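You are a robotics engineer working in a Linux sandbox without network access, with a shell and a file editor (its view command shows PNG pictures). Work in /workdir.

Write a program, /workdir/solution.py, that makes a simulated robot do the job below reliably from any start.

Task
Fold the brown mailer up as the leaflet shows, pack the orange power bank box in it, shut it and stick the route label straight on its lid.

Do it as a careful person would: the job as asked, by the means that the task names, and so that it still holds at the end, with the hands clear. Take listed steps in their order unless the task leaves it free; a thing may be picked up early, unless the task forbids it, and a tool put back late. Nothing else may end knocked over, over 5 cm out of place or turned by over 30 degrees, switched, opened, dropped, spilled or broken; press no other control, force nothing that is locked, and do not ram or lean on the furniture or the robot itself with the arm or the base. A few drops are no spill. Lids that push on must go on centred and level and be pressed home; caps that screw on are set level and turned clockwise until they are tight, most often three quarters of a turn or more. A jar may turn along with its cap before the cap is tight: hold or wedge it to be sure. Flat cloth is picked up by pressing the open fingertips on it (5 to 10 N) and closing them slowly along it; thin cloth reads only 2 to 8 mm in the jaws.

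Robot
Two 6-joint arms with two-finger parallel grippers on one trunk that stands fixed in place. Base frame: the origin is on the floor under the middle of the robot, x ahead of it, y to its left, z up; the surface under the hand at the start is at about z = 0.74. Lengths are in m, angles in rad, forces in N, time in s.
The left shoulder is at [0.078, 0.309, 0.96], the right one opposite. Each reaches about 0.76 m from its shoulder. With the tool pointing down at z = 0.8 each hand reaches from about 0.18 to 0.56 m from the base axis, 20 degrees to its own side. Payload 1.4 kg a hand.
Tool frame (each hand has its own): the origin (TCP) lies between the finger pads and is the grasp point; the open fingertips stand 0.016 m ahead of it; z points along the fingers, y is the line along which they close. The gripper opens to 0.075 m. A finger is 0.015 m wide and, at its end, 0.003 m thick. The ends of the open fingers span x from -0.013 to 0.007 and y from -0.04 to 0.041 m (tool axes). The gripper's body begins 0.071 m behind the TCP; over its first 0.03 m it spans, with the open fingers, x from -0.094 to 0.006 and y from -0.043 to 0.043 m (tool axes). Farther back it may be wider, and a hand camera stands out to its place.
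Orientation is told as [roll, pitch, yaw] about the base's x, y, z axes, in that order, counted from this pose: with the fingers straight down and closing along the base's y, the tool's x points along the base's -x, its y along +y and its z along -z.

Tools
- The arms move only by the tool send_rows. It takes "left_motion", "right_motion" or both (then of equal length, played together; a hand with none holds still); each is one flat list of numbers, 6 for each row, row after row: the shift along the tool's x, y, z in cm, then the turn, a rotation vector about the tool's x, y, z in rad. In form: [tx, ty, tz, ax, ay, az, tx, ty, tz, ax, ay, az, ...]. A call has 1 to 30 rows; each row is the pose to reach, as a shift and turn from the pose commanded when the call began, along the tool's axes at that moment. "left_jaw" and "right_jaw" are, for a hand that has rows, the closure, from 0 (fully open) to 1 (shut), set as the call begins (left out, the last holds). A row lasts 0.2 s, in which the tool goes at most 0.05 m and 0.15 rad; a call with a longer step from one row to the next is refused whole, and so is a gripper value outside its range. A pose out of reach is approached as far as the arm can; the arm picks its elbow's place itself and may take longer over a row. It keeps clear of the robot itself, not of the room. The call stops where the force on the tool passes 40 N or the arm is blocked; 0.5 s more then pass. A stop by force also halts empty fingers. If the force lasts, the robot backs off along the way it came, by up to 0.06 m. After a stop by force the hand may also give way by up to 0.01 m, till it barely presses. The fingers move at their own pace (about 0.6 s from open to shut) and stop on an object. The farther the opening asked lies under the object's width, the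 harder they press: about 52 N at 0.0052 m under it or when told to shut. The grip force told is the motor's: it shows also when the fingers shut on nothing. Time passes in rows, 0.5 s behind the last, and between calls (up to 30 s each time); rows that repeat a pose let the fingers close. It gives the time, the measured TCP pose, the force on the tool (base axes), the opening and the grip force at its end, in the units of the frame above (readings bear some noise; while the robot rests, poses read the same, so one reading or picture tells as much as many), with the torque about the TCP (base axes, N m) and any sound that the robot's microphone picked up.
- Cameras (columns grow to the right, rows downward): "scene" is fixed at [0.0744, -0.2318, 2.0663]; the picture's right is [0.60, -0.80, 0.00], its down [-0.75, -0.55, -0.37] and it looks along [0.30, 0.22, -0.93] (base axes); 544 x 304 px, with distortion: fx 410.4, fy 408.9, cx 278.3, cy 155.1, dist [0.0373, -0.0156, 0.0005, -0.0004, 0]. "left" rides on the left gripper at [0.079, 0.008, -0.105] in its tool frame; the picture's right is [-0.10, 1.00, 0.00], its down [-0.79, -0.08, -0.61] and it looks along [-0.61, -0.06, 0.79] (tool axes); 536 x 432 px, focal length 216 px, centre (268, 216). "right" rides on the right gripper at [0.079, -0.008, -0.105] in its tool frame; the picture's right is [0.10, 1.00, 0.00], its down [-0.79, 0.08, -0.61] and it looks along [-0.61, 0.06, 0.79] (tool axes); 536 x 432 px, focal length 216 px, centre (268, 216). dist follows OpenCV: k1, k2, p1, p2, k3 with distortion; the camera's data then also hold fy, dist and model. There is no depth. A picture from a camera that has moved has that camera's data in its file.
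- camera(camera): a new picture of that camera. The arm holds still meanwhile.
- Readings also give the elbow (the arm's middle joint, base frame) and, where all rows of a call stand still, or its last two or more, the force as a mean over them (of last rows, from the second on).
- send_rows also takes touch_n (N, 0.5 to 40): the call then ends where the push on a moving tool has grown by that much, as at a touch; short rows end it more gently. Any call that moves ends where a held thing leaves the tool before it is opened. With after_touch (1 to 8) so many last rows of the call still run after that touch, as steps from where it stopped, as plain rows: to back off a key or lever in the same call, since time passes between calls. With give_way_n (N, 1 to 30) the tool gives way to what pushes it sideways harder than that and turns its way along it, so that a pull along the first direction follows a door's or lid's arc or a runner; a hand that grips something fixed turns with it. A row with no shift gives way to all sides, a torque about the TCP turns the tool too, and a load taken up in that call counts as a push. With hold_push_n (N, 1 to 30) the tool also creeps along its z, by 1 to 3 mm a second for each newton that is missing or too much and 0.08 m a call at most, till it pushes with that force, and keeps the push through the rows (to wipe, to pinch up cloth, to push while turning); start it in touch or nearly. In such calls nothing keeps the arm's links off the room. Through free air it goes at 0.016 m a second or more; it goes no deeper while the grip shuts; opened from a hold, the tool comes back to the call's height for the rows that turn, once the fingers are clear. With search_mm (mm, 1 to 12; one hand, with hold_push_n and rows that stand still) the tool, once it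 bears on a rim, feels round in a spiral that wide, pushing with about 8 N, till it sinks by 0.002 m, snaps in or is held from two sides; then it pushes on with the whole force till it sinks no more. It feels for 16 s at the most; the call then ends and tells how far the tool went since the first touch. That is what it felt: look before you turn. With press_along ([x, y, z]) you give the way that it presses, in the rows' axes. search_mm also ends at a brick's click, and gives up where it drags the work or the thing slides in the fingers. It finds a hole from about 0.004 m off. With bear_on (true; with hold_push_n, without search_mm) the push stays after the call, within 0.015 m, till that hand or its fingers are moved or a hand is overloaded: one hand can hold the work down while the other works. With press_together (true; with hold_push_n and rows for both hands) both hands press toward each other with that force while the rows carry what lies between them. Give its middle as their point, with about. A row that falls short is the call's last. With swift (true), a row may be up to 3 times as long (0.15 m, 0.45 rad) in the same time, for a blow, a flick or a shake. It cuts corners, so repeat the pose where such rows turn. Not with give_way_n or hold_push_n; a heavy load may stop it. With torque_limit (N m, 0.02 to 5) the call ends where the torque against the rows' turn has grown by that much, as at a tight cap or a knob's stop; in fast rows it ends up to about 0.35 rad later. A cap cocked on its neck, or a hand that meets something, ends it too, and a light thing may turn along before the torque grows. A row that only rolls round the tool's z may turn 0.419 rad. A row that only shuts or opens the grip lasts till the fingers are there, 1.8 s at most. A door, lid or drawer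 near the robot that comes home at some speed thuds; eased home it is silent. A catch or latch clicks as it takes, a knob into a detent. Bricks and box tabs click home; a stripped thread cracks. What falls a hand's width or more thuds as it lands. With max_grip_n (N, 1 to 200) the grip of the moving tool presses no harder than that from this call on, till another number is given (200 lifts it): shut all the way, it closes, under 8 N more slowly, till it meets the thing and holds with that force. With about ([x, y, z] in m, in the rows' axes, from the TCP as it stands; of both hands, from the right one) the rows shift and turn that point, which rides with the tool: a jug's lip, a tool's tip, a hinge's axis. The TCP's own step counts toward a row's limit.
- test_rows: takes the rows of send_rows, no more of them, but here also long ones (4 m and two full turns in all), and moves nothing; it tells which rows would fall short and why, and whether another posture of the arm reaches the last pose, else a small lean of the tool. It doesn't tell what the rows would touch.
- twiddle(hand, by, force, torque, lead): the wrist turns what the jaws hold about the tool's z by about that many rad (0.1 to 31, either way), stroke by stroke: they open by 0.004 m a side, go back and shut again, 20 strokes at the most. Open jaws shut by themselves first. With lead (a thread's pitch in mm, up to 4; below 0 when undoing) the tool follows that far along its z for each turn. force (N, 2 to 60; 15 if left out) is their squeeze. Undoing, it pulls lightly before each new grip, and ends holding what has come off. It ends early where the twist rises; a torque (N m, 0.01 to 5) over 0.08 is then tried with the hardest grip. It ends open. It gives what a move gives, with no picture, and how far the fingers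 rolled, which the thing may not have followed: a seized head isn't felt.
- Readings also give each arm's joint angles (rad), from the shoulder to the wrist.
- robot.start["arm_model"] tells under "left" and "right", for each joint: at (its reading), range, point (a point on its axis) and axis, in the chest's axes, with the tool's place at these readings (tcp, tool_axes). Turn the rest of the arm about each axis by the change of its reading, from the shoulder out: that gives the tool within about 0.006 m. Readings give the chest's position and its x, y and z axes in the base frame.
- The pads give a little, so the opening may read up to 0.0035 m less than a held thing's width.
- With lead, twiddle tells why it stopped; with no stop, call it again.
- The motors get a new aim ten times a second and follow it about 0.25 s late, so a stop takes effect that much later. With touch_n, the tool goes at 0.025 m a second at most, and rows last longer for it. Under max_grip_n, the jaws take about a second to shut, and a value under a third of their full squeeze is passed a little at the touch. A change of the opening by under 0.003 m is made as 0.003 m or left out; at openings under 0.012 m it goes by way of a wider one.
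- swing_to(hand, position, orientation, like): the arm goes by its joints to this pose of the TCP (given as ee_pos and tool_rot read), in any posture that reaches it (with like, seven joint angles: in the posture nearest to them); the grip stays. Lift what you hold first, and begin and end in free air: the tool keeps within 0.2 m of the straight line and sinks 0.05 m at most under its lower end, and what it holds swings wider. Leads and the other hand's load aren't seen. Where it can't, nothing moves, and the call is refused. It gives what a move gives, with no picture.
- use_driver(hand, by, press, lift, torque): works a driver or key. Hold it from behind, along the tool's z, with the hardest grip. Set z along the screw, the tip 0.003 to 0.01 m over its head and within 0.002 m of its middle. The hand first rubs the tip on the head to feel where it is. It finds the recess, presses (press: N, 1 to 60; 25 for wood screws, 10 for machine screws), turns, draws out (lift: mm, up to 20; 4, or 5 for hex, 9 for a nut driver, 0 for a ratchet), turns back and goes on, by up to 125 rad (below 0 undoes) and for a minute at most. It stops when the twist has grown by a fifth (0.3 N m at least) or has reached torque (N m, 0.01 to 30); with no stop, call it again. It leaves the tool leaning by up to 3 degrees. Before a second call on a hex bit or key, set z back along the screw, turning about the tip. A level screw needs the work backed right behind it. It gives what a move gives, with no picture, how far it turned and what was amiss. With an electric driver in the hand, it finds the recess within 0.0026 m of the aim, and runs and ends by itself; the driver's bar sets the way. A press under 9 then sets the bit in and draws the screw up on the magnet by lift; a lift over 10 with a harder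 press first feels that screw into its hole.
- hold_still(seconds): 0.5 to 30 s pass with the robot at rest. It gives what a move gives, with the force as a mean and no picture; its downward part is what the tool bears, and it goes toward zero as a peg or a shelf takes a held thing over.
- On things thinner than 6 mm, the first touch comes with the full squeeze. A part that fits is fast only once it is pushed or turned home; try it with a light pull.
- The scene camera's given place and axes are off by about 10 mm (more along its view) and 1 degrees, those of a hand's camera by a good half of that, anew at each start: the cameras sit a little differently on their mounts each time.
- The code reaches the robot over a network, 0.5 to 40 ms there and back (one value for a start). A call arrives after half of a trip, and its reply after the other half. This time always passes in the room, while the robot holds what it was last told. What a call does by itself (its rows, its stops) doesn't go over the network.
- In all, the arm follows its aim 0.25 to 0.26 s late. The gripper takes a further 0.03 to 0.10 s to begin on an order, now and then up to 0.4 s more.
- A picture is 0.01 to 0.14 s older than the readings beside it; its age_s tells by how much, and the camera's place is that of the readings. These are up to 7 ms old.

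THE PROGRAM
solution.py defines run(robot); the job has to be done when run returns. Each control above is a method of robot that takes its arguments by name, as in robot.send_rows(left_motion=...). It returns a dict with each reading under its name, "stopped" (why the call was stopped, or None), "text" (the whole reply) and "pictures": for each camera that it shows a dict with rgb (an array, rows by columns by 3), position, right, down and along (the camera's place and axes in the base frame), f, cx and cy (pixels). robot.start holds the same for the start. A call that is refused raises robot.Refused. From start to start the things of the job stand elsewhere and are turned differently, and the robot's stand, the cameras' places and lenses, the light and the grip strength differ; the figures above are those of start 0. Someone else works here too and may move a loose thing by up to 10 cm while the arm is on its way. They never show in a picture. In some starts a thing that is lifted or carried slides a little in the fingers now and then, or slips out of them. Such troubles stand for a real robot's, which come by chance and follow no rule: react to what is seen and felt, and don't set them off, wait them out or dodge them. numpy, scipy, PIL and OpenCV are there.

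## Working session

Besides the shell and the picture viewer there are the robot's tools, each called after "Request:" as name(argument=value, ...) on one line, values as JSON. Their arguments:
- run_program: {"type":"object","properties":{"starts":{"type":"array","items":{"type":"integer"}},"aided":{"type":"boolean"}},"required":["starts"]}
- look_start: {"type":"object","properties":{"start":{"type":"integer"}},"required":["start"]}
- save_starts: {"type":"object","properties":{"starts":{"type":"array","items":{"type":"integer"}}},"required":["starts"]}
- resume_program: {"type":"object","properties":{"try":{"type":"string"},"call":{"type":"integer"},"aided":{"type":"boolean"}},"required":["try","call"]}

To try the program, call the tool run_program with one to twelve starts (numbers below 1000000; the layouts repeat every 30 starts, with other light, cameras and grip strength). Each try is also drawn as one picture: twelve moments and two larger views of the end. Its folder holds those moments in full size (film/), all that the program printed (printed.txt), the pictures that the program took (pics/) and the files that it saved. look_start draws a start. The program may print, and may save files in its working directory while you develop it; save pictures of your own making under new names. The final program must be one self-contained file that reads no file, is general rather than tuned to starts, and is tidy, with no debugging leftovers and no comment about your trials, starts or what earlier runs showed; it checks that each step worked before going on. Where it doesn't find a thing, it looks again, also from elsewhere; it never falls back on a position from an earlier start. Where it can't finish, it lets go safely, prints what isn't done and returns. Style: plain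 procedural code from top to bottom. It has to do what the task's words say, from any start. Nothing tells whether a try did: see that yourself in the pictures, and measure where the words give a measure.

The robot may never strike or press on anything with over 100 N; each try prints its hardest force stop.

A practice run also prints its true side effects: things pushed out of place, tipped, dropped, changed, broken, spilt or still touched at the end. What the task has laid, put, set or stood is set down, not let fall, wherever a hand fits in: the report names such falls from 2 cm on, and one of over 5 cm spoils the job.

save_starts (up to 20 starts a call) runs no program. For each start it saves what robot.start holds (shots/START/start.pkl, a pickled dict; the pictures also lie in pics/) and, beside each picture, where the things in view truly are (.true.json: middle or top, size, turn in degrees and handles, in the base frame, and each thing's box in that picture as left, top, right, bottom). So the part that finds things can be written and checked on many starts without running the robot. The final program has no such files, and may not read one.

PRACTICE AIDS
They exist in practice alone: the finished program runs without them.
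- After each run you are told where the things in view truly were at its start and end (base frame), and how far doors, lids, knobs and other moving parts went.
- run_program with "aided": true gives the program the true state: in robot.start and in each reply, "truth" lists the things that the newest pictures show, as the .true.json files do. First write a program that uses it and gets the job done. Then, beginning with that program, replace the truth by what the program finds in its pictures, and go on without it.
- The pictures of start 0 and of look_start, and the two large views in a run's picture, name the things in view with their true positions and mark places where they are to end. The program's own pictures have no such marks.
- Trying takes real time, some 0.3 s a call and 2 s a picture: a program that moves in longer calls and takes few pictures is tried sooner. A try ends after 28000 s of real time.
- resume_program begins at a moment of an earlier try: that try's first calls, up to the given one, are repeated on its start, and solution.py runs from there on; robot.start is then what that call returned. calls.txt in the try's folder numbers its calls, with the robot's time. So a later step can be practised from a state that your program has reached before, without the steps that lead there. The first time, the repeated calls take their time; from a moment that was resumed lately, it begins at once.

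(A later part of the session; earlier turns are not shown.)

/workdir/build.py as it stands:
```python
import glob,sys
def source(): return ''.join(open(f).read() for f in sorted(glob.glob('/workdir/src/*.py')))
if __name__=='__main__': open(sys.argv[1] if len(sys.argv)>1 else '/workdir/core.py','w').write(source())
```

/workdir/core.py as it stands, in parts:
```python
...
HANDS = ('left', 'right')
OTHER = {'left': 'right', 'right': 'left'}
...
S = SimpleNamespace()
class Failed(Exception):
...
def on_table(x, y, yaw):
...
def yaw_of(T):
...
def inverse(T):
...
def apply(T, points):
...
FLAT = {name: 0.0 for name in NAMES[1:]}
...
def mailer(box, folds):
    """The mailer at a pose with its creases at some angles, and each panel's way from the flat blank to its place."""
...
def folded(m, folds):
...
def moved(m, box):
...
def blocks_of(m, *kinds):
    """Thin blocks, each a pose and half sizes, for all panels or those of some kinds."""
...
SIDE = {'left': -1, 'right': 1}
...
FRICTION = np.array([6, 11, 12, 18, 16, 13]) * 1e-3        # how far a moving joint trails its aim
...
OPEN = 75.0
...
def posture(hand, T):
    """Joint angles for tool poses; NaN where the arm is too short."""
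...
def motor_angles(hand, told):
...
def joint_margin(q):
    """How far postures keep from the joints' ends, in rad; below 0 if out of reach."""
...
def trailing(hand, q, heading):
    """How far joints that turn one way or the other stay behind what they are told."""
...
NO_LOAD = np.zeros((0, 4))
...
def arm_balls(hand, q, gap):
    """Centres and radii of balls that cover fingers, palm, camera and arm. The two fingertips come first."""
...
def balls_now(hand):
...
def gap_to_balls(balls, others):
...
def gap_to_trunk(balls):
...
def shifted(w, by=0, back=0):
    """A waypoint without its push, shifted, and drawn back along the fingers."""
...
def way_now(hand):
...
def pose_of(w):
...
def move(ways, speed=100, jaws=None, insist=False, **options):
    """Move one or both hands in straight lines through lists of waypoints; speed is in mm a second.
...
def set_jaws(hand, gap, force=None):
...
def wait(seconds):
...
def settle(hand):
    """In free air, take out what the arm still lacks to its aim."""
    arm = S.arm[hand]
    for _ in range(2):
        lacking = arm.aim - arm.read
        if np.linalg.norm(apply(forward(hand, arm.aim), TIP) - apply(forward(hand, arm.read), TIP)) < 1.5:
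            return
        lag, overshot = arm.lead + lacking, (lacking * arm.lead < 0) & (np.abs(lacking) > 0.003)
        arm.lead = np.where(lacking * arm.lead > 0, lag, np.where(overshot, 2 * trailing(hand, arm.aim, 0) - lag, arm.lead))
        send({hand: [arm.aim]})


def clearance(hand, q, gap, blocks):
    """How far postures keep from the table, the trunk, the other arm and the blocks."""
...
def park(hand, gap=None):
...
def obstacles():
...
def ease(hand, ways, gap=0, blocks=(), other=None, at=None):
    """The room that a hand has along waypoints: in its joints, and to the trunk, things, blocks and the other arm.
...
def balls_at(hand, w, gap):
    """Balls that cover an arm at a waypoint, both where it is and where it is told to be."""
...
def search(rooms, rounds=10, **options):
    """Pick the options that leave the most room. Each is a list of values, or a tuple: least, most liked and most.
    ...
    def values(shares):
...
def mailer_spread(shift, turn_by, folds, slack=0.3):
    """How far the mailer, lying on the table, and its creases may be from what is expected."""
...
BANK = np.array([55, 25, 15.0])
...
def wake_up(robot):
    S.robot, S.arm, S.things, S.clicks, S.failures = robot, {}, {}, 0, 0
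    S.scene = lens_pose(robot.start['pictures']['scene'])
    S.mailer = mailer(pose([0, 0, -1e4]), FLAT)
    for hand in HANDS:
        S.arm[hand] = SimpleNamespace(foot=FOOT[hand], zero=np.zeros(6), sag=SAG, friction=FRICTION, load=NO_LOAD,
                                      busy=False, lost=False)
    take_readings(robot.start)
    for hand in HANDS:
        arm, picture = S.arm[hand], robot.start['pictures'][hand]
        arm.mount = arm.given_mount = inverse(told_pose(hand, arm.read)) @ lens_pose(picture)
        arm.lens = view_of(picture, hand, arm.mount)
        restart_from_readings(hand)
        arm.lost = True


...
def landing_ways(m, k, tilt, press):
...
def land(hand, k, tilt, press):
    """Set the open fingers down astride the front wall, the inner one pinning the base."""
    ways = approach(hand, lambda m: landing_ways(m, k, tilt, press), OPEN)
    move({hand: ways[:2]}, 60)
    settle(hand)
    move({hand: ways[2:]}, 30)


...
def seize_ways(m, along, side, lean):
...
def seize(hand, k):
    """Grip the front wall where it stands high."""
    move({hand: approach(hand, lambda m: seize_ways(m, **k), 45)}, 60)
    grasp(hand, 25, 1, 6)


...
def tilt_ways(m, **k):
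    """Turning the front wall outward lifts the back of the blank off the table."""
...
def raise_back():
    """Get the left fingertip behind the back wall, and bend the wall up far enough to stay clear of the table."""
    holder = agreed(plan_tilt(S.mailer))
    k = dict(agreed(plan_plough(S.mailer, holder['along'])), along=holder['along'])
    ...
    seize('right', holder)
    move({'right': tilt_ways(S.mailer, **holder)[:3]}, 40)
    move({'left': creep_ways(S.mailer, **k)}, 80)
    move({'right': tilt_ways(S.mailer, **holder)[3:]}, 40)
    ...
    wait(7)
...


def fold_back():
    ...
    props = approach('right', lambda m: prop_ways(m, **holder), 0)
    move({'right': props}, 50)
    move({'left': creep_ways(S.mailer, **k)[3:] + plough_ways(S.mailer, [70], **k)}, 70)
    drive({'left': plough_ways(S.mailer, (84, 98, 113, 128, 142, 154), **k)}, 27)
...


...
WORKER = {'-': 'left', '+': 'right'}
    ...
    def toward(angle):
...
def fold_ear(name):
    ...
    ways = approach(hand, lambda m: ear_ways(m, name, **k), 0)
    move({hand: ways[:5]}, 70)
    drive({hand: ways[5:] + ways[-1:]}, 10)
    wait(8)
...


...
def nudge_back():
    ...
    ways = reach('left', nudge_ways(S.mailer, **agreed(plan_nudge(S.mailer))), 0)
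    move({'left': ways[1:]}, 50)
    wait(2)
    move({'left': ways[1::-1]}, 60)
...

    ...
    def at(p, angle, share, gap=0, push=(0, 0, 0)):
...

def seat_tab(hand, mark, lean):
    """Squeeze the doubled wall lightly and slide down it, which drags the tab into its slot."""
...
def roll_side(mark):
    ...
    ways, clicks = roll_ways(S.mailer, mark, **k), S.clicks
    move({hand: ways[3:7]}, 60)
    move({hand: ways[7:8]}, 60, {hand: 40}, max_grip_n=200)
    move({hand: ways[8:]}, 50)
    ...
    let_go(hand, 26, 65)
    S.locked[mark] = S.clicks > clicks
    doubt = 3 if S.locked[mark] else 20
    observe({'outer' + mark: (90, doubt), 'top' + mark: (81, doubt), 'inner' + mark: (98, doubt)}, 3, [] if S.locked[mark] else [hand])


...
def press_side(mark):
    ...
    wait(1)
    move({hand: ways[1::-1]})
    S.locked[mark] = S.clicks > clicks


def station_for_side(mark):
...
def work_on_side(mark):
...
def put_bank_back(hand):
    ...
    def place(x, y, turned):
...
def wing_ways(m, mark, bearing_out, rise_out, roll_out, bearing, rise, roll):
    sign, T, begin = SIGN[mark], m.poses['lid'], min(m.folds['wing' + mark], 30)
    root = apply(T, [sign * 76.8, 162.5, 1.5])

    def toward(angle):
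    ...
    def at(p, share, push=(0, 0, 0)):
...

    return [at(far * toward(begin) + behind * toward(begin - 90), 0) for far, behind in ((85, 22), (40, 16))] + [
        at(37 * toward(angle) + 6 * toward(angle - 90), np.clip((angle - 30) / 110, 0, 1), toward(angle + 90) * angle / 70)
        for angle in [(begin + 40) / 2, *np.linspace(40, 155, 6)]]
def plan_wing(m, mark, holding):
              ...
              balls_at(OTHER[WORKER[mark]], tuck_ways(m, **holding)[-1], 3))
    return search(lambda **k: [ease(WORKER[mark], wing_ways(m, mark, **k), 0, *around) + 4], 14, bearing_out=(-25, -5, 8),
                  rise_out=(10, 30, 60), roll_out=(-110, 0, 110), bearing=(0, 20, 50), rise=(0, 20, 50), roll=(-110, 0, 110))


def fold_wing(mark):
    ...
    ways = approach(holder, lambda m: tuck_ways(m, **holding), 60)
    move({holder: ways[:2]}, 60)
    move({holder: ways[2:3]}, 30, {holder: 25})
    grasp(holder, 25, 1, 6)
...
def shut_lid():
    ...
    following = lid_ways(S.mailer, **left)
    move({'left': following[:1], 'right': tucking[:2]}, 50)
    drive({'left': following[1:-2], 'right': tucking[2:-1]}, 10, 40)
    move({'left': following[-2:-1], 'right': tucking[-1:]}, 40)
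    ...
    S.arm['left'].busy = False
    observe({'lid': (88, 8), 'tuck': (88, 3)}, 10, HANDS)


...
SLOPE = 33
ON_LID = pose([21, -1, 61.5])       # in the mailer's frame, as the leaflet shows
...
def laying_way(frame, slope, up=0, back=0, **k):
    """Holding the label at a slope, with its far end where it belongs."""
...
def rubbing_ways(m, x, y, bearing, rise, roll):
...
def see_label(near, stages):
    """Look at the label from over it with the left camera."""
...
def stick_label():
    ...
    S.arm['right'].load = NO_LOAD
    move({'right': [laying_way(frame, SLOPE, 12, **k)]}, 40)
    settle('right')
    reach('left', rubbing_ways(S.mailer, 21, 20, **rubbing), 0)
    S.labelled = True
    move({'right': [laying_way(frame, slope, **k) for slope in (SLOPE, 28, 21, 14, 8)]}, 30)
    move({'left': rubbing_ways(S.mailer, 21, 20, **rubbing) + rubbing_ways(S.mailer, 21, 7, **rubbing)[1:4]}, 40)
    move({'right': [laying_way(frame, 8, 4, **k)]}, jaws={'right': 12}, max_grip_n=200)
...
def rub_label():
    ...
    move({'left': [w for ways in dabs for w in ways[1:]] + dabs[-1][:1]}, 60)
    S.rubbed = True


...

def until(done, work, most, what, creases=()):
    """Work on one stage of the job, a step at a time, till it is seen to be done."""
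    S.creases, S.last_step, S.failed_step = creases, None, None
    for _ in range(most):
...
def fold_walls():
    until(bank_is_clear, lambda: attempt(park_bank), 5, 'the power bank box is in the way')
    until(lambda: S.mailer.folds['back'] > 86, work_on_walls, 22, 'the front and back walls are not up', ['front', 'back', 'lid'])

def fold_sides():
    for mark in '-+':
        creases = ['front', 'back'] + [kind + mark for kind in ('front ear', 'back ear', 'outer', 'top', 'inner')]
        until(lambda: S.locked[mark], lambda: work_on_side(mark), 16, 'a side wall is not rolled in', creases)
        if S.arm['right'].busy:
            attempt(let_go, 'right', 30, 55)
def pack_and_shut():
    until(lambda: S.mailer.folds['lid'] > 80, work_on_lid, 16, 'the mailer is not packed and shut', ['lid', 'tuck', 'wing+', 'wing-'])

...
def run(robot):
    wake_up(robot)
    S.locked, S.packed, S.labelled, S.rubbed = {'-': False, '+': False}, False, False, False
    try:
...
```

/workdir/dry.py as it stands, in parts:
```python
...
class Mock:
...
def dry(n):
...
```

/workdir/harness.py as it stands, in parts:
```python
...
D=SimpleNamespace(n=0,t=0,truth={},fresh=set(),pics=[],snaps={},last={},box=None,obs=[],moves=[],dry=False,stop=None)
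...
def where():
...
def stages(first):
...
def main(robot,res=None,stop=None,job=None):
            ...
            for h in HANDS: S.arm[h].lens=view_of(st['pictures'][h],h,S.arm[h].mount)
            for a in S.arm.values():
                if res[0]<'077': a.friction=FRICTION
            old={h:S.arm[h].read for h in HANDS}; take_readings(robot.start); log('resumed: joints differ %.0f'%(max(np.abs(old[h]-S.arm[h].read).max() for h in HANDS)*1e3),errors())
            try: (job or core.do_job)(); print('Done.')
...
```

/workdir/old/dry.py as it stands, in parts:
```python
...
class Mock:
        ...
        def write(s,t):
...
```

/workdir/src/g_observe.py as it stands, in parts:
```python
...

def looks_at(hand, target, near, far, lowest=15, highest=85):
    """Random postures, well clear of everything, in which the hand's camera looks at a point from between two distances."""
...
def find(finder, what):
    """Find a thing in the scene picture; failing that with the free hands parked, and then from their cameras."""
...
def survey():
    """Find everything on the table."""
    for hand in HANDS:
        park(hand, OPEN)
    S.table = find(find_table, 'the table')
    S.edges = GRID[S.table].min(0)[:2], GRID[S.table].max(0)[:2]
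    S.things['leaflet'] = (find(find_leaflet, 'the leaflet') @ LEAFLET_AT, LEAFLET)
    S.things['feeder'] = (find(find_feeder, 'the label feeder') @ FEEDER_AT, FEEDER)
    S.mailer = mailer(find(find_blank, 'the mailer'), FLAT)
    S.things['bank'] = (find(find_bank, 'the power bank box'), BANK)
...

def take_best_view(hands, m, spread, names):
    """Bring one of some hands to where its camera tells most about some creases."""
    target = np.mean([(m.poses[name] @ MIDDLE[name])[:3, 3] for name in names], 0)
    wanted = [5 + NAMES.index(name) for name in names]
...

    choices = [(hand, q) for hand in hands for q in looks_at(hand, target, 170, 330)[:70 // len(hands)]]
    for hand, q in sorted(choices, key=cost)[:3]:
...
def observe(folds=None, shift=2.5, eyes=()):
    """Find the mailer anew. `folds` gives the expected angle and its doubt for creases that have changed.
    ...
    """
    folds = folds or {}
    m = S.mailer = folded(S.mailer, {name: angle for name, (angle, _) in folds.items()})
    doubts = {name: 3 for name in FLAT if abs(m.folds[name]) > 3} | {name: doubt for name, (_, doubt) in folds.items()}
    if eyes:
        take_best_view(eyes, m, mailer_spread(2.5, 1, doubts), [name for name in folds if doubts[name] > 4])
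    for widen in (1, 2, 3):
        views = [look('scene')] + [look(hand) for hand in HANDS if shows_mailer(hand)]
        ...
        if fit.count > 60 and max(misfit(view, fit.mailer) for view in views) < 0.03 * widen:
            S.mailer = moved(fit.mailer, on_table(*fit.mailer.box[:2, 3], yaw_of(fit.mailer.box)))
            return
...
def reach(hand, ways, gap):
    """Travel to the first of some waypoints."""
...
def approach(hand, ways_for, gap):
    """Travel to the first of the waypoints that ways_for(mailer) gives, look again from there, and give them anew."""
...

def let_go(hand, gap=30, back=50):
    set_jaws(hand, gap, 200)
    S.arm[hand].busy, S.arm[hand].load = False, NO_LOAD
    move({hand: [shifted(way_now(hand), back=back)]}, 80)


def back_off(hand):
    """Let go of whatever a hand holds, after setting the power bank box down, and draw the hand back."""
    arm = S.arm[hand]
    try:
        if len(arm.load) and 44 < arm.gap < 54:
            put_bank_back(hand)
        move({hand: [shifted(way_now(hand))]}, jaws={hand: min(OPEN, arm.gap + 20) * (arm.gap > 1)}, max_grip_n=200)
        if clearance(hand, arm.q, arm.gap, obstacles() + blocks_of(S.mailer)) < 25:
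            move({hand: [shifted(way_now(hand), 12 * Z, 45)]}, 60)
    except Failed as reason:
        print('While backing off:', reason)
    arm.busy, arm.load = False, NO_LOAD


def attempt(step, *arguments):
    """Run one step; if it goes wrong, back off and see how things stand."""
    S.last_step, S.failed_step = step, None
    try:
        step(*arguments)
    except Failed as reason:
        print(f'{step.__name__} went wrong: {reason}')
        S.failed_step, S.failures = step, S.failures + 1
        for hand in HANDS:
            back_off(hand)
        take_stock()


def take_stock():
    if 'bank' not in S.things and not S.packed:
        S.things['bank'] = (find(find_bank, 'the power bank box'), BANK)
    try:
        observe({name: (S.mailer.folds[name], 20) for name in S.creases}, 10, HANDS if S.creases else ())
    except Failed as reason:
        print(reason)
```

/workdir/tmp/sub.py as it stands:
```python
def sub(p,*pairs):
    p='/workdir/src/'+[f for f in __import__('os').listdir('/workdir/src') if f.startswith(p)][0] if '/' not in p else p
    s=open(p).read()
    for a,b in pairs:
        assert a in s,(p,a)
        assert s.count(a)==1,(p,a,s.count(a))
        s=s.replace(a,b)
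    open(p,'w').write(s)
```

```bash
cd /workdir; cp -r src tmp/src_ctx12; PYTHONPATH=tmp python - <<'E'
from sub import sub
sub('c_',
("""        lag, overshot = arm.lead + lacking, (lacking * arm.lead < 0) & (np.abs(lacking) > 0.003)
        arm.lead = np.where(lacking * arm.lead > 0, lag, np.where(overshot, 2 * trailing(hand, arm.aim, 0) - lag, arm.lead))
""","""        lag, rest = arm.lead + lacking, trailing(hand, arm.aim, 0)
        friction = trailing(hand, arm.aim, 1) - rest
        turned_back = rest + np.sign(lacking) * np.clip(np.abs(lag - rest), 0.75 * friction, 1.25 * friction)
        arm.lead = np.where(lacking * (arm.lead - rest) > 0, lag, np.where(np.abs(lacking) > 0.003, turned_back, arm.lead))
"""))
sub('f_',
("S.robot, S.arm, S.things, S.clicks, S.failures = robot, {}, {}, 0, 0","S.robot, S.arm, S.things, S.fixed, S.clicks, S.failures = robot, {}, {}, {}, 0, 0"))
sub('g_',
('''def take_best_view(hands, m, spread, names):
    """Bring one of some hands to where its camera tells most about some creases."""
''','''def take_best_view(hands, m, doubts, highest=85):
    """Bring one of some hands to where its camera tells most about the creases that are in doubt."""
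    spread, names = mailer_spread(2.5, 1, doubts), [name for name in doubts if doubts[name] > 4]
'''),
("looks_at(hand, target, 170, 330)[:70 // len(hands)]]","looks_at(hand, target, 170, 330, 12, highest)[:70 // len(hands)]]"),
("def looks_at(hand, target, near, far, lowest=15, highest=85):","def looks_at(hand, target, near, far, lowest, highest=85):"),
("""    folds = folds or {}
    m = S.mailer = folded(S.mailer, {name: angle for name, (angle, _) in folds.items()})
    doubts = {name: 3 for name in FLAT if abs(m.folds[name]) > 3} | {name: doubt for name, (_, doubt) in folds.items()}
    if eyes:
        take_best_view(eyes, m, mailer_spread(2.5, 1, doubts), [name for name in folds if doubts[name] > 4])
""","""    folds = {name: (angle, 3) for name, angle in S.mailer.folds.items() if abs(angle) > 3} | (folds or {})
    m = S.mailer = folded(S.mailer, {name: angle for name, (angle, _) in folds.items()} | S.fixed)
    doubts = {name: doubt for name, (_, doubt) in folds.items() if name not in S.fixed}
    if eyes and max(doubts.values(), default=0) > 4:
        take_best_view(eyes, m, doubts)
"""),
("S.mailer = moved(fit.mailer, on_table(*fit.mailer.box[:2, 3], yaw_of(fit.mailer.box)))",
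 "S.mailer = mailer(on_table(*fit.mailer.box[:2, 3], yaw_of(fit.mailer.box)), fit.mailer.folds | S.fixed)"),
("""def let_go(hand, gap=30, back=50):
    set_jaws""","""def let_go(hand, gap=30, back=50):
    if S.arm[hand].push.any():
        move({hand: [shifted(way_now(hand))]})
    set_jaws"""),
)
s=open('src/g_observe.py').read()
i=s.index('def back_off(hand):')
s=s[:i]+'''def back_off(hand):
    """Let go of whatever a hand holds, after setting the power bank box down, and draw the hand back."""
    arm, blocks = S.arm[hand], obstacles() + blocks_of(S.mailer)
    if len(arm.load) and 44 < arm.gap < 54:
        put_bank_back(hand)
    move({hand: [shifted(way_now(hand))]})
    set_jaws(hand, min(OPEN, arm.gap + 20) * (arm.gap > 1), 200)
    arm.busy, arm.load = False, NO_LOAD
    if clearance(hand, arm.q, arm.gap, blocks) < 25:
        retreats = [shifted(way_now(hand), up * Z - SIDE[hand] * out * Y, back) for up, out, back in
                    ((12, 0, 45), (45, 0, 15), (10, 40, 25), (50, 0, 0), (5, 50, 0), (20, 0, 15))]
        q = posture(hand, np.array([pose_of(w) for w in retreats]))
        move({hand: [retreats[np.argmax((joint_margin(q) > 0) & (np.nan_to_num(np.minimum(
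            gap_to_trunk(arm_balls(hand, q, arm.gap)), gap_to_balls(arm_balls(hand, q, arm.gap), balls_now(OTHER[hand])))) > 12))]]}, 60)


def with_both_hands(action):
    """Do something with each hand; one that cannot tries again after the other."""
    waiting = sorted(HANDS, key=lambda hand: S.arm[hand].busy)
    for _ in range(4):
        if waiting:
            try:
                action(waiting[0])
                del waiting[0]
            except Failed as reason:
                print(f'{action.__name__} went wrong: {reason}')
                waiting.reverse()


def attempt(step, *arguments):
    """Run one step; if it goes wrong, back off and see how things stand.

    A step names in S.unsure the creases that it has begun to work on.
    """
    S.last_step, S.failed_step, S.unsure = step, None, []
    try:
        step(*arguments)
    except Failed as reason:
        print(f'{step.__name__} went wrong: {reason}')
        S.failed_step, S.failures = step, S.failures + 1
        with_both_hands(back_off)
        take_stock()
        with_both_hands(park)


def take_stock():
    try:
        observe({name: (S.mailer.folds[name], 20) for name in S.unsure}, 10, HANDS)
    except Failed as reason:
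        print(reason)
    if 'bank' not in S.things and not S.packed:
        S.things['bank'] = (find(find_bank, 'the power bank box'), BANK)
'''
open('src/g_observe.py','w').write(s)
sub('h_',
("""    ways = approach(hand, lambda m: landing_ways(m, k, tilt, press), OPEN)
""","""    ways = approach(hand, lambda m: landing_ways(m, k, tilt, press), OPEN)
    S.unsure = ['front']
"""),
("""    move({hand: approach(hand, lambda m: seize_ways(m, **k), 45)}, 60)
    grasp""","""    ways = approach(hand, lambda m: seize_ways(m, **k), 45)
    S.unsure = ['front']
    move({hand: ways}, 60)
    grasp"""))
sub('i_',
("""    move({'right': tilt_ways(S.mailer, **holder)[:3]}, 40)
""","""    S.unsure = ['front', 'back', 'lid']
    move({'right': tilt_ways(S.mailer, **holder)[:3]}, 40)
"""),
("""    move({'right': props}, 50)
""","""    S.unsure = ['front', 'back', 'lid', 'back ear+', 'back ear-']
    move({'right': props}, 50)
"""))
sub('j_',
("""    move({hand: ways[:5]}, 70)
    drive""","""    S.unsure = [name, 'front', 'back']
    move({hand: ways[:5]}, 70)
    drive"""),
("""    move({'left': ways[1:]}, 50)
    wait(2)""","""    S.unsure = ['back', 'lid']
    move({'left': ways[1:]}, 50)
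    wait(2)"""),
("""    move({hand: ways[3:7]}, 60)
""","""    S.unsure = [kind + mark for kind in ('outer', 'top', 'inner')]
    move({hand: ways[3:7]}, 60)
"""),
("""    S.locked[mark] = S.clicks > clicks
    doubt = 3 if S.locked[mark] else 20
    observe({'outer' + mark: (90, doubt), 'top' + mark: (81, doubt), 'inner' + mark: (98, doubt)}, 3, [] if S.locked[mark] else [hand])
""","""    if S.clicks > clicks:
        note_locked(mark)
    observe({'outer' + mark: (90, 20), 'top' + mark: (81, 20), 'inner' + mark: (98, 20)}, 3, [hand])
"""),
("""    move({hand: ways[1::-1]})
    S.locked[mark] = S.clicks > clicks
""","""    move({hand: ways[1::-1]})
    if S.clicks > clicks:
        note_locked(mark)
"""),
("""def seat_tab(""","""def note_locked(mark):
    \"\"\"A tab that has clicked into its slot keeps its side, and by the ears the front and back walls, square.\"\"\"
    S.fixed |= {'front': 90, 'back': 90, 'front ear' + mark: 89.5, 'back ear' + mark: 89.5,
                'outer' + mark: 89.5, 'top' + mark: 81.5, 'inner' + mark: 98}


def seat_tab("""))
sub('l_',
("[sign * 76.8, 162.5, 1.5]","[sign * 76.8, 166, 1.5]"),
("((85, 22), (40, 16))","((85, 24), (38, 20))"),
("at(37 * toward(angle) + 6","at(35 * toward(angle) + 6"),
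("""    return search(lambda **k: [ease(WORKER[mark], wing_ways(m, mark, **k), 0, *around) + 4], 14, bearing_out=(-25, -5, 8),
                  rise_out=(10, 30, 60), roll_out=(-110, 0, 110), bearing=(0, 20, 50), rise=(0, 20, 50), roll=(-110, 0, 110))
""","""    return search(lambda **k: [ease(WORKER[mark], wing_ways(m, mark, **k), 0, *around) + 4, 35 - abs(k['roll'] - k['roll_out'])[:, 0] / 5],
                  14, bearing_out=(-25, -5, 8), rise_out=(10, 30, 60), roll_out=(-110, 0, 110),
                  bearing=(0, 20, 50), rise=(0, 20, 50), roll=(-110, 0, 110))
"""),
("""    move({holder: ways[:2]}, 60)
""","""    S.unsure = ['lid', 'tuck', name]
    move({holder: ways[:2]}, 60)
"""),
("""    move({'left': following[:1], 'right': tucking[:2]}, 50)
""","""    S.unsure = ['lid', 'tuck', 'wing+', 'wing-']
    move({'left': following[:1], 'right': tucking[:2]}, 50)
"""),
("""    observe({'lid': (88, 8), 'tuck': (88, 3)}, 10, HANDS)
""","""    take_best_view(HANDS, folded(S.mailer, {'lid': 82, 'tuck': 88}), {'lid': 8}, 28)
    observe({'lid': (88, 8), 'tuck': (88, 3)}, 10)
    if S.mailer.folds['lid'] > 80:
        S.fixed |= {'lid': 90.5, 'tuck': 88, 'wing+': 90, 'wing-': 90}
"""))
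sub('m_',
("""    move({'right': [laying_way(frame, SLOPE, 12, **k)]}, 40)
    settle('right')
    reach('left', rubbing_ways(S.mailer, 21, 20, **rubbing), 0)
    S.labelled = True
    move({'right': [laying_way(frame, slope, **k) for slope in (SLOPE, 28, 21, 14, 8)]}, 30)
""","""    move({'right': [laying_way(frame, SLOPE, 16, **k)]}, 40)
    settle('right')
    S.labelled = True
    move({'right': [laying_way(frame, slope, **k) for slope in (SLOPE, 28, 21, 14, 8)]}, 30)
    reach('left', rubbing_ways(S.mailer, 21, 20, **rubbing), 0)
"""),
("""    S.rubbed = True
""","""    off = inverse(S.mailer.box @ ON_LID) @ see_label(S.mailer.box @ ON_LID, [(21, 3, 15, 3), (3, 0.5, 3, 0.5)])
    print(f'The label lies {np.linalg.norm(off[:2, 3]):.0f} mm and {abs(yaw_of(off)):.0f} degrees off its place.')
    S.rubbed = True
"""))
sub('n_',
("def until(done, work, most, what, creases=()):","def until(done, work, most, what):"),
("S.creases, S.last_step, S.failed_step = creases, None, None","S.last_step = S.failed_step = None"),
("'the front and back walls are not up', ['front', 'back', 'lid'])","'the front and back walls are not up')"),
("""        creases = ['front', 'back'] + [kind + mark for kind in ('front ear', 'back ear', 'outer', 'top', 'inner')]
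        until(lambda: S.locked[mark], lambda: work_on_side(mark), 16, 'a side wall is not rolled in', creases)
""","""        until(lambda: 'inner' + mark in S.fixed, lambda: work_on_side(mark), 16, 'a side wall is not rolled in')
"""),
("until(lambda: S.mailer.folds['lid'] > 80, work_on_lid, 16, 'the mailer is not packed and shut', ['lid', 'tuck', 'wing+', 'wing-'])",
 "until(lambda: 'lid' in S.fixed, work_on_lid, 16, 'the mailer is not packed and shut')"),
("S.locked, S.packed, S.labelled, S.rubbed = {'-': False, '+': False}, False, False, False","S.packed = S.labelled = S.rubbed = False"),
("""    for hand in HANDS:
        back_off(hand)
        try:
            park(hand)
        except Failed as reason:
            print('While parking:', reason)
""","""    with_both_hands(back_off)
    with_both_hands(park)
"""))
sub('/workdir/harness.py',
("""            for a in S.arm.values():
                if res[0]<'077': a.friction=FRICTION
""","""            if 'fixed' not in d['S']:
                S.fixed={}
                for mk,v in S.locked.items():
                    if v: note_locked(mk)
                if S.mailer.folds['lid']>77: S.fixed|={'lid': 90.5, 'tuck': 88, 'wing+': 90, 'wing-': 90}
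                S.mailer=folded(S.mailer,S.fixed)
"""))
E
python build.py; grep -n "locked\|S.creases" src/*.py dry*.py harness.py | head -20; cat tmp/dryall.sh; cat solution.py
```

```text
src/j_sides.py:133:def note_locked(mark):
src/j_sides.py:180:        note_locked(mark)
src/j_sides.py:199:        note_locked(mark)
harness.py:115:                for mk,v in S.locked.items():
harness.py:116:                    if v: note_locked(mk)
cd /workdir; python build.py
L=${@:-$(seq 0 29)}
printf '%s\n' $L | xargs -P2 -I{} sh -c 'timeout 300 python dry.py {} 2>&1 | grep -v Done | tail -5 > tmp/dry/{}.txt'
for n in $L; do cat tmp/dry/$n.txt; done | cut -c1-170
import sys; sys.path.insert(0,'/workdir')
import harness, core, exp
def run(robot):
    harness.main(robot,res=('076_start1',314),job=lambda: (exp.jaw_test(),exp.oracle()))
```

```bash
cd /workdir; grep -n "core\.\|def " dry.py | head -40; time bash tmp/dryall.sh 1 4
```

```text
9:    def __init__(s,n):
13:    def warn(s,t):
16:    def set(s,h,T):
24:    def swing_to(s,hand,position,orientation,like=None): s.set(hand,pose(np.array(position)*1e3,Rotation.from_euler('xyz',orientation).as_matrix()@DOWN)); return s.out(2)
25:    def out(s,t): s.t+=t; s.r['t']=s.t; return dict(s.r)
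26:    def send_rows(s,**k):
36:    def hold_still(s,seconds): return s.out(seconds)
37:def dry(n):
39:    def calibrate():
43:    def observe(folds=None,shift=2.5,eyes=()):
46:    core.calibrate=calibrate; core.observe=observe; core.look=lambda c:None; core.find_bank=lambda v,T=None:r['bank'] if T is None else T; core.find_label=lambda v,T,s:T
                    ~~~~~~~~~~~~~^^^^^^^^^^^^^^^^
  File "/workdir/core.py", line 982, in mailer_spread
    return np.r_[spreads([shift, shift, 0.3], [0.2, 0.2, turn_by]), [folds.get(name, slack) for name in NAMES[1:]]]
                                                                     ^^^^^^^^^
AttributeError: 'numpy.ndarray' object has no attribute 'get'
                    ~~~~~~~~~~~~~^^^^^^^^^^^^^^^^
  File "/workdir/core.py", line 982, in mailer_spread
    return np.r_[spreads([shift, shift, 0.3], [0.2, 0.2, turn_by]), [folds.get(name, slack) for name in NAMES[1:]]]
                                                                     ^^^^^^^^^
AttributeError: 'numpy.ndarray' object has no attribute 'get'
real	0m1.617s
user	0m2.570s
sys	0m0.204s
```

```bash
cd /workdir; sed -n 37,70p dry.py
```

```text
def dry(n):
    r=ROOMS[n]; os.makedirs(f'/workdir/tmp/dry/{n}',exist_ok=True); os.chdir(f'/workdir/tmp/dry/{n}'); open('log.txt','w')
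    def calibrate():
        for h in HANDS: park(h)
        S.table=r['table']; S.edges=GRID[S.table].min(0)[:2],GRID[S.table].max(0)[:2]
        S.things=dict(leaflet=(r['leaflet']@LEAFLET_AT,LEAFLET),feeder=(r['label']@FEEDER_AT,FEEDER),bank=(r['bank'],BANK)); S.mailer=mailer(r['box'],FLAT)
    def observe(folds=None,shift=2.5,eyes=()):
        folds=folds or {}; m=S.mailer=folded(S.mailer,{k:a for k,(a,_) in folds.items()}); doubts={k:d for k,(_,d) in folds.items()}
        if eyes: take_best_view(eyes,m,mailer_spread(2.5,1,doubts),[k for k in folds if doubts[k]>4])
    core.calibrate=calibrate; core.observe=observe; core.look=lambda c:None; core.find_bank=lambda v,T=None:r['bank'] if T is None else T; core.find_label=lambda v,T,s:T
    m=Mock(n); main(m)
    print(n,' '.join(''.join(w[:2] for w in l.split()[2].split('_'))+(l.split()[3] if '(' in l.split()[3] else '') for l in open('log.txt') if l.startswith('==') and 'carry' in l or 'shove' in l and l.startswith('==')),'low:',[l.split()[1] for l in open('log.txt') if l.startswith('    plan') and int(l.split()[1])<8],'t=%.0f calls=%d cpu=%.0f'%(m.t,D.n,time.process_time()))
if __name__=='__main__': dry(int(sys.argv[1]))
```

```bash
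cd /workdir; PYTHONPATH=tmp python - <<'E'
from sub import sub
sub('/workdir/dry.py',("""m=S.mailer=folded(S.mailer,{k:a for k,(a,_) in folds.items()}); doubts={k:d for k,(_,d) in folds.items()}
        if eyes: take_best_view(eyes,m,mailer_spread(2.5,1,doubts),[k for k in folds if doubts[k]>4])""","""m=S.mailer=folded(S.mailer,{k:a for k,(a,_) in folds.items()}|S.fixed); doubts={k:d for k,(_,d) in folds.items() if k not in S.fixed}
        if eyes and max(doubts.values(),default=0)>4: take_best_view(eyes,m,doubts)"""))
E
time bash tmp/dryall.sh 1 4
cat > solution.py <<'E'
import sys; sys.path.insert(0,'/workdir')
import harness, core
def run(robot):
    harness.main(robot,res=('086_start1',567),job=harness.stages(3))
E
ls runs | tail -5; tail -3 runs/086_start1/calls.txt | cut -c1-200; grep -n '^==' runs/086_start1/log.txt | tail -5
```

```text
  ! label_lid:2530>stick_label>move right trunk 38 hands -3 things 321
330 The label lies 0 mm and 0 degrees off its place.
1 cabyfr(410,60,0) cabyfr(410,60,0) cabyfr(410,20,-85) cabysi(410,200,-92) low: [] t=713 calls=335 cpu=38
308 The label lies 0 mm and 0 degrees off its place.
4 cabyfr(410,60,0) cabyfr(410,20,-85) cabysi(410,200,-92) cabysi(425,130,-82) low: [] t=664 calls=313 cpu=44
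084_start1
085_start1
086_start1
087_start1
088_start1
609 1012.4 s camera
610 1012.4 s camera
611 1012.4 s camera
192:== 517 fold_wing - at (431,193,-91) t=870 cpu=28
219:== 546 shut_lid at (426,191,-91) t=930 cpu=31
238:== 567 stick_label at (428,192,-89) t=962 cpu=33
264:== 597 stick_label at (429,189,-90) t=1002 cpu=35
274:== 604 stick_label at (429,190,-89) t=1007 cpu=36
real	0m45.900s
user	1m19.995s
sys	0m2.660s
```

```bash
cd /workdir; sed -n 13,36p dry.py | cut -c1-260; grep -A22 'stick_label at' tmp/dry/1/log.txt | cut -c1-170
```

```text
    def warn(s,t):
        l=where()
        if l not in s.seen: s.seen.add(l); print('  !',l,t)
    def set(s,h,T):
        s.T[h]=T; q=motor_angles(h,T); o=OTHER[h]
        if joint_margin(q)<-.006: s.warn(f'range {h} {np.round(q,2).tolist()}'); return
        b=arm_balls(h,q,s.gap[h]); g=gap_to_trunk(b); d=gap_to_balls(b,arm_balls(o,motor_angles(o,s.T[o]),s.gap[o])); e=gap_to_blocks(b,obstacles())
        if g<0 or d<4 or e<-3: s.warn(f'{h} trunk {g:.0f} hands {d:.0f} things {e:.0f}')
        if s.last: T=told_pose(h,S.arm[h].aim); q=S.arm[h].aim
        s.r[h+'_ee_pos']=list(T[:3,3]/1e3); s.r[h+'_tool_rot']=list(Rotation.from_matrix(T[:3,:3]@DOWN).as_euler('xyz')); s.r[h+'_joint angles']=list(np.insert(q,2,0))
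        s.r[h+'_finger_gap']=s.gap[h]/1e3
    def swing_to(s,hand,position,orientation,like=None): s.set(hand,pose(np.array(position)*1e3,Rotation.from_euler('xyz',orientation).as_matrix()@DOWN)); return s.out(2)
    def out(s,t): s.t+=t; s.r['t']=s.t; return dict(s.r)
    def send_rows(s,**k):
        T0=dict(s.T); R={h:np.reshape(k[h+'_motion'],(-1,6)) for h in HANDS if h+'_motion' in k}; n=len(next(iter(R.values()))); w=where()
        assert all(np.isfinite(r).all() for r in R.values()),w
        for h in R:
            if h+'_jaw' in k: s.gap[h]=max((1-k[h+'_jaw'])*75,0 if 'grasp' not in w else 49 if 'bank' in w else 9 if 'seize_side' in w else 2)
        s.r['text']='heard: click' if 'roll_side' in w else ''
        for i in range(n):
            s.last=i==n-1
            for h in R: s.set(h,T0[h]@pose(R[h][i,:3]*10,from_rotvec(R[h][i,3:])))
        return s.out(n*.2+.5)
    def hold_still(s,seconds): return s.out(seconds)
== 306 stick_label at (410,200,-92) t=637 cpu=36
    plan 17 _=30 bearing=-4 side=1 bearing=142 rise=70 roll=-19
  307 label_lid:2530>stick_label>travel 
  308 label_lid:2530>stick_label>reach>travel 
  309 label_lid:2530>stick_label>move 
  310 label_lid:2530>stick_label>grasp>set_jaws 
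  311 label_lid:2530>stick_label>grasp>wait 
  312 label_lid:2530>stick_label>move 
  313 label_lid:2530>stick_label>approach>reach>make_room>park>travel 
  314 label_lid:2530>stick_label>approach>reach>travel 
  obs 314  
  315 label_lid:2530>stick_label>see_label>travel 
  obs 315  
  316 label_lid:2530>stick_label>move 
  317 label_lid:2530>stick_label>move 
  318 label_lid:2530>stick_label>reach>travel 
  319 label_lid:2530>stick_label>move 
  320 label_lid:2530>stick_label>move 
  321 label_lid:2530>stick_label>wait 
  322 label_lid:2530>stick_label>move 
  323 label_lid:2530>stick_label>move 
== 323 rub_label at (410,200,-92) t=679 cpu=37
    plan 17 _=30 bearing=-4 side=1 bearing=142 rise=70 roll=-19
```

```bash
cd /workdir; sed -i "s/print('  !',l,t)/print('  !',D.n+1,l,t)/" dry.py; bash tmp/dryall.sh 1
```

```text
  ! 320 label_lid:2530>stick_label>move right trunk 38 hands -3 things 321
330 The label lies 0 mm and 0 degrees off its place.
1 cabyfr(410,60,0) cabyfr(410,60,0) cabyfr(410,20,-85) cabysi(410,200,-92) low: [] t=713 calls=335 cpu=42
```

```bash
cd /workdir; cat > tmp/t1.py <<'E'
import sys; sys.path.insert(0,'/workdir')
import dry, core, pickle
from harness import *
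old=dry.Mock.set
def new(s,h,T):
    old(s,h,T)
    if 316<=D.n+1<=323 and s.last:
        a=arm_balls('left',motor_angles('left',s.T['left']),s.gap['left']); b=arm_balls('right',motor_angles('right',s.T['right']),s.gap['right'])
        d=np.linalg.norm(a[0][:,None]-b[0],axis=-1)-a[1][:,None]-b[1]; i,j=np.unravel_index(d.argmin(),d.shape)
        B=inverse(S.mailer.box); print(D.n+1,h,'%.0f'%d.min(),i,j,apply(B,a[0][0]),apply(B,b[0][0]),apply(B,a[0][i]),apply(B,b[0][j]))
dry.Mock.set=new
dry.dry(1)
E
python tmp/t1.py
```

```text
316 right 99 1 3 [ 26.  41. 206.] [ 21. -26. 106.] [ 26.  37. 205.] [ 20. -36. 119.]
317 right 133 1 18 [ 26.  41. 206.] [ 21. -36.  64.] [ 26.  37. 205.] [  16. -103.  133.]
318 left 77 0 1 [  9.  29. 130.] [ 21. -36.  64.] [  9.  29. 130.] [ 22. -33.  69.]
319 left 33 30 18 [ 9. 11. 34.] [ 21. -36.  64.] [ -1. -42. 164.] [  16. -103.  133.]
  ! 320 label_lid:2530>stick_label>move right trunk 38 hands -3 things 321
320 right -3 30 9 [ 9. 11. 34.] [ 10. -36. 110.] [ -1. -42. 164.] [-11. -59. 146.]
322 right 18 30 5 [ 9. 11. 34.] [ 22. -68. 116.] [ -1. -42. 164.] [ 10. -76. 140.]
323 left 75 0 1 [  2.  21. 150.] [ 22. -68. 116.] [  2.  21. 150.] [ 23. -61. 130.]
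330 The label lies 0 mm and 0 degrees off its place.
330 Done.
1 cabyfr(410,60,0) cabyfr(410,60,0) cabyfr(410,20,-85) cabysi(410,200,-92) low: [] t=713 calls=335 cpu=40
```

```bash
cd /workdir; PYTHONPATH=tmp python - <<'E'
from sub import sub
sub('m_',
("""    other = balls_at('right', laying_way(frame, 8, 4, **holding.options), 12)
""","""    centres, radii = zip(*[balls_at('right', laying_way(frame, 8, up, back, **holding.options), 12)
                           for up, back in ((4, 0), (40, 0), (40, 35))])     # to rise at all, it must be told to rise far
    other = np.vstack(centres), np.hstack(radii)
"""),
("bearing=(100, 160, 200), rise=(45, 70, 85), roll=(-110, 0, 110))","bearing=(90, 150, 200), rise=(45, 70, 85), roll=(-110, 0, 110))"))
E
bash tmp/dryall.sh 1 4; grep -A1 'stick_label at' tmp/dry/[14]/log.txt
```

```text
329 The label lies 0 mm and 0 degrees off its place.
1 cabyfr(410,60,0) cabyfr(410,60,0) cabyfr(410,20,-85) cabysi(410,200,-92) low: [] t=712 calls=334 cpu=38
308 The label lies 0 mm and 0 degrees off its place.
4 cabyfr(410,60,0) cabyfr(410,20,-85) cabysi(410,200,-92) cabysi(425,130,-82) low: [] t=665 calls=313 cpu=47
tmp/dry/1/log.txt:== 306 stick_label at (410,200,-92) t=637 cpu=35
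tmp/dry/1/log.txt-    plan 16 _=30 bearing=-4 side=1 bearing=144 rise=69 roll=31
--
tmp/dry/4/log.txt:== 283 stick_label at (425,130,-82) t=584 cpu=44
tmp/dry/4/log.txt-    plan 16 _=30 bearing=-28 side=-1 bearing=150 rise=70 roll=-19
```

```bash
cd /workdir; cat > solution.py <<'E'
import sys; sys.path.insert(0,'/workdir')
import harness, core
def run(robot):
    harness.main(robot)
E
```

```text
(no output)
```

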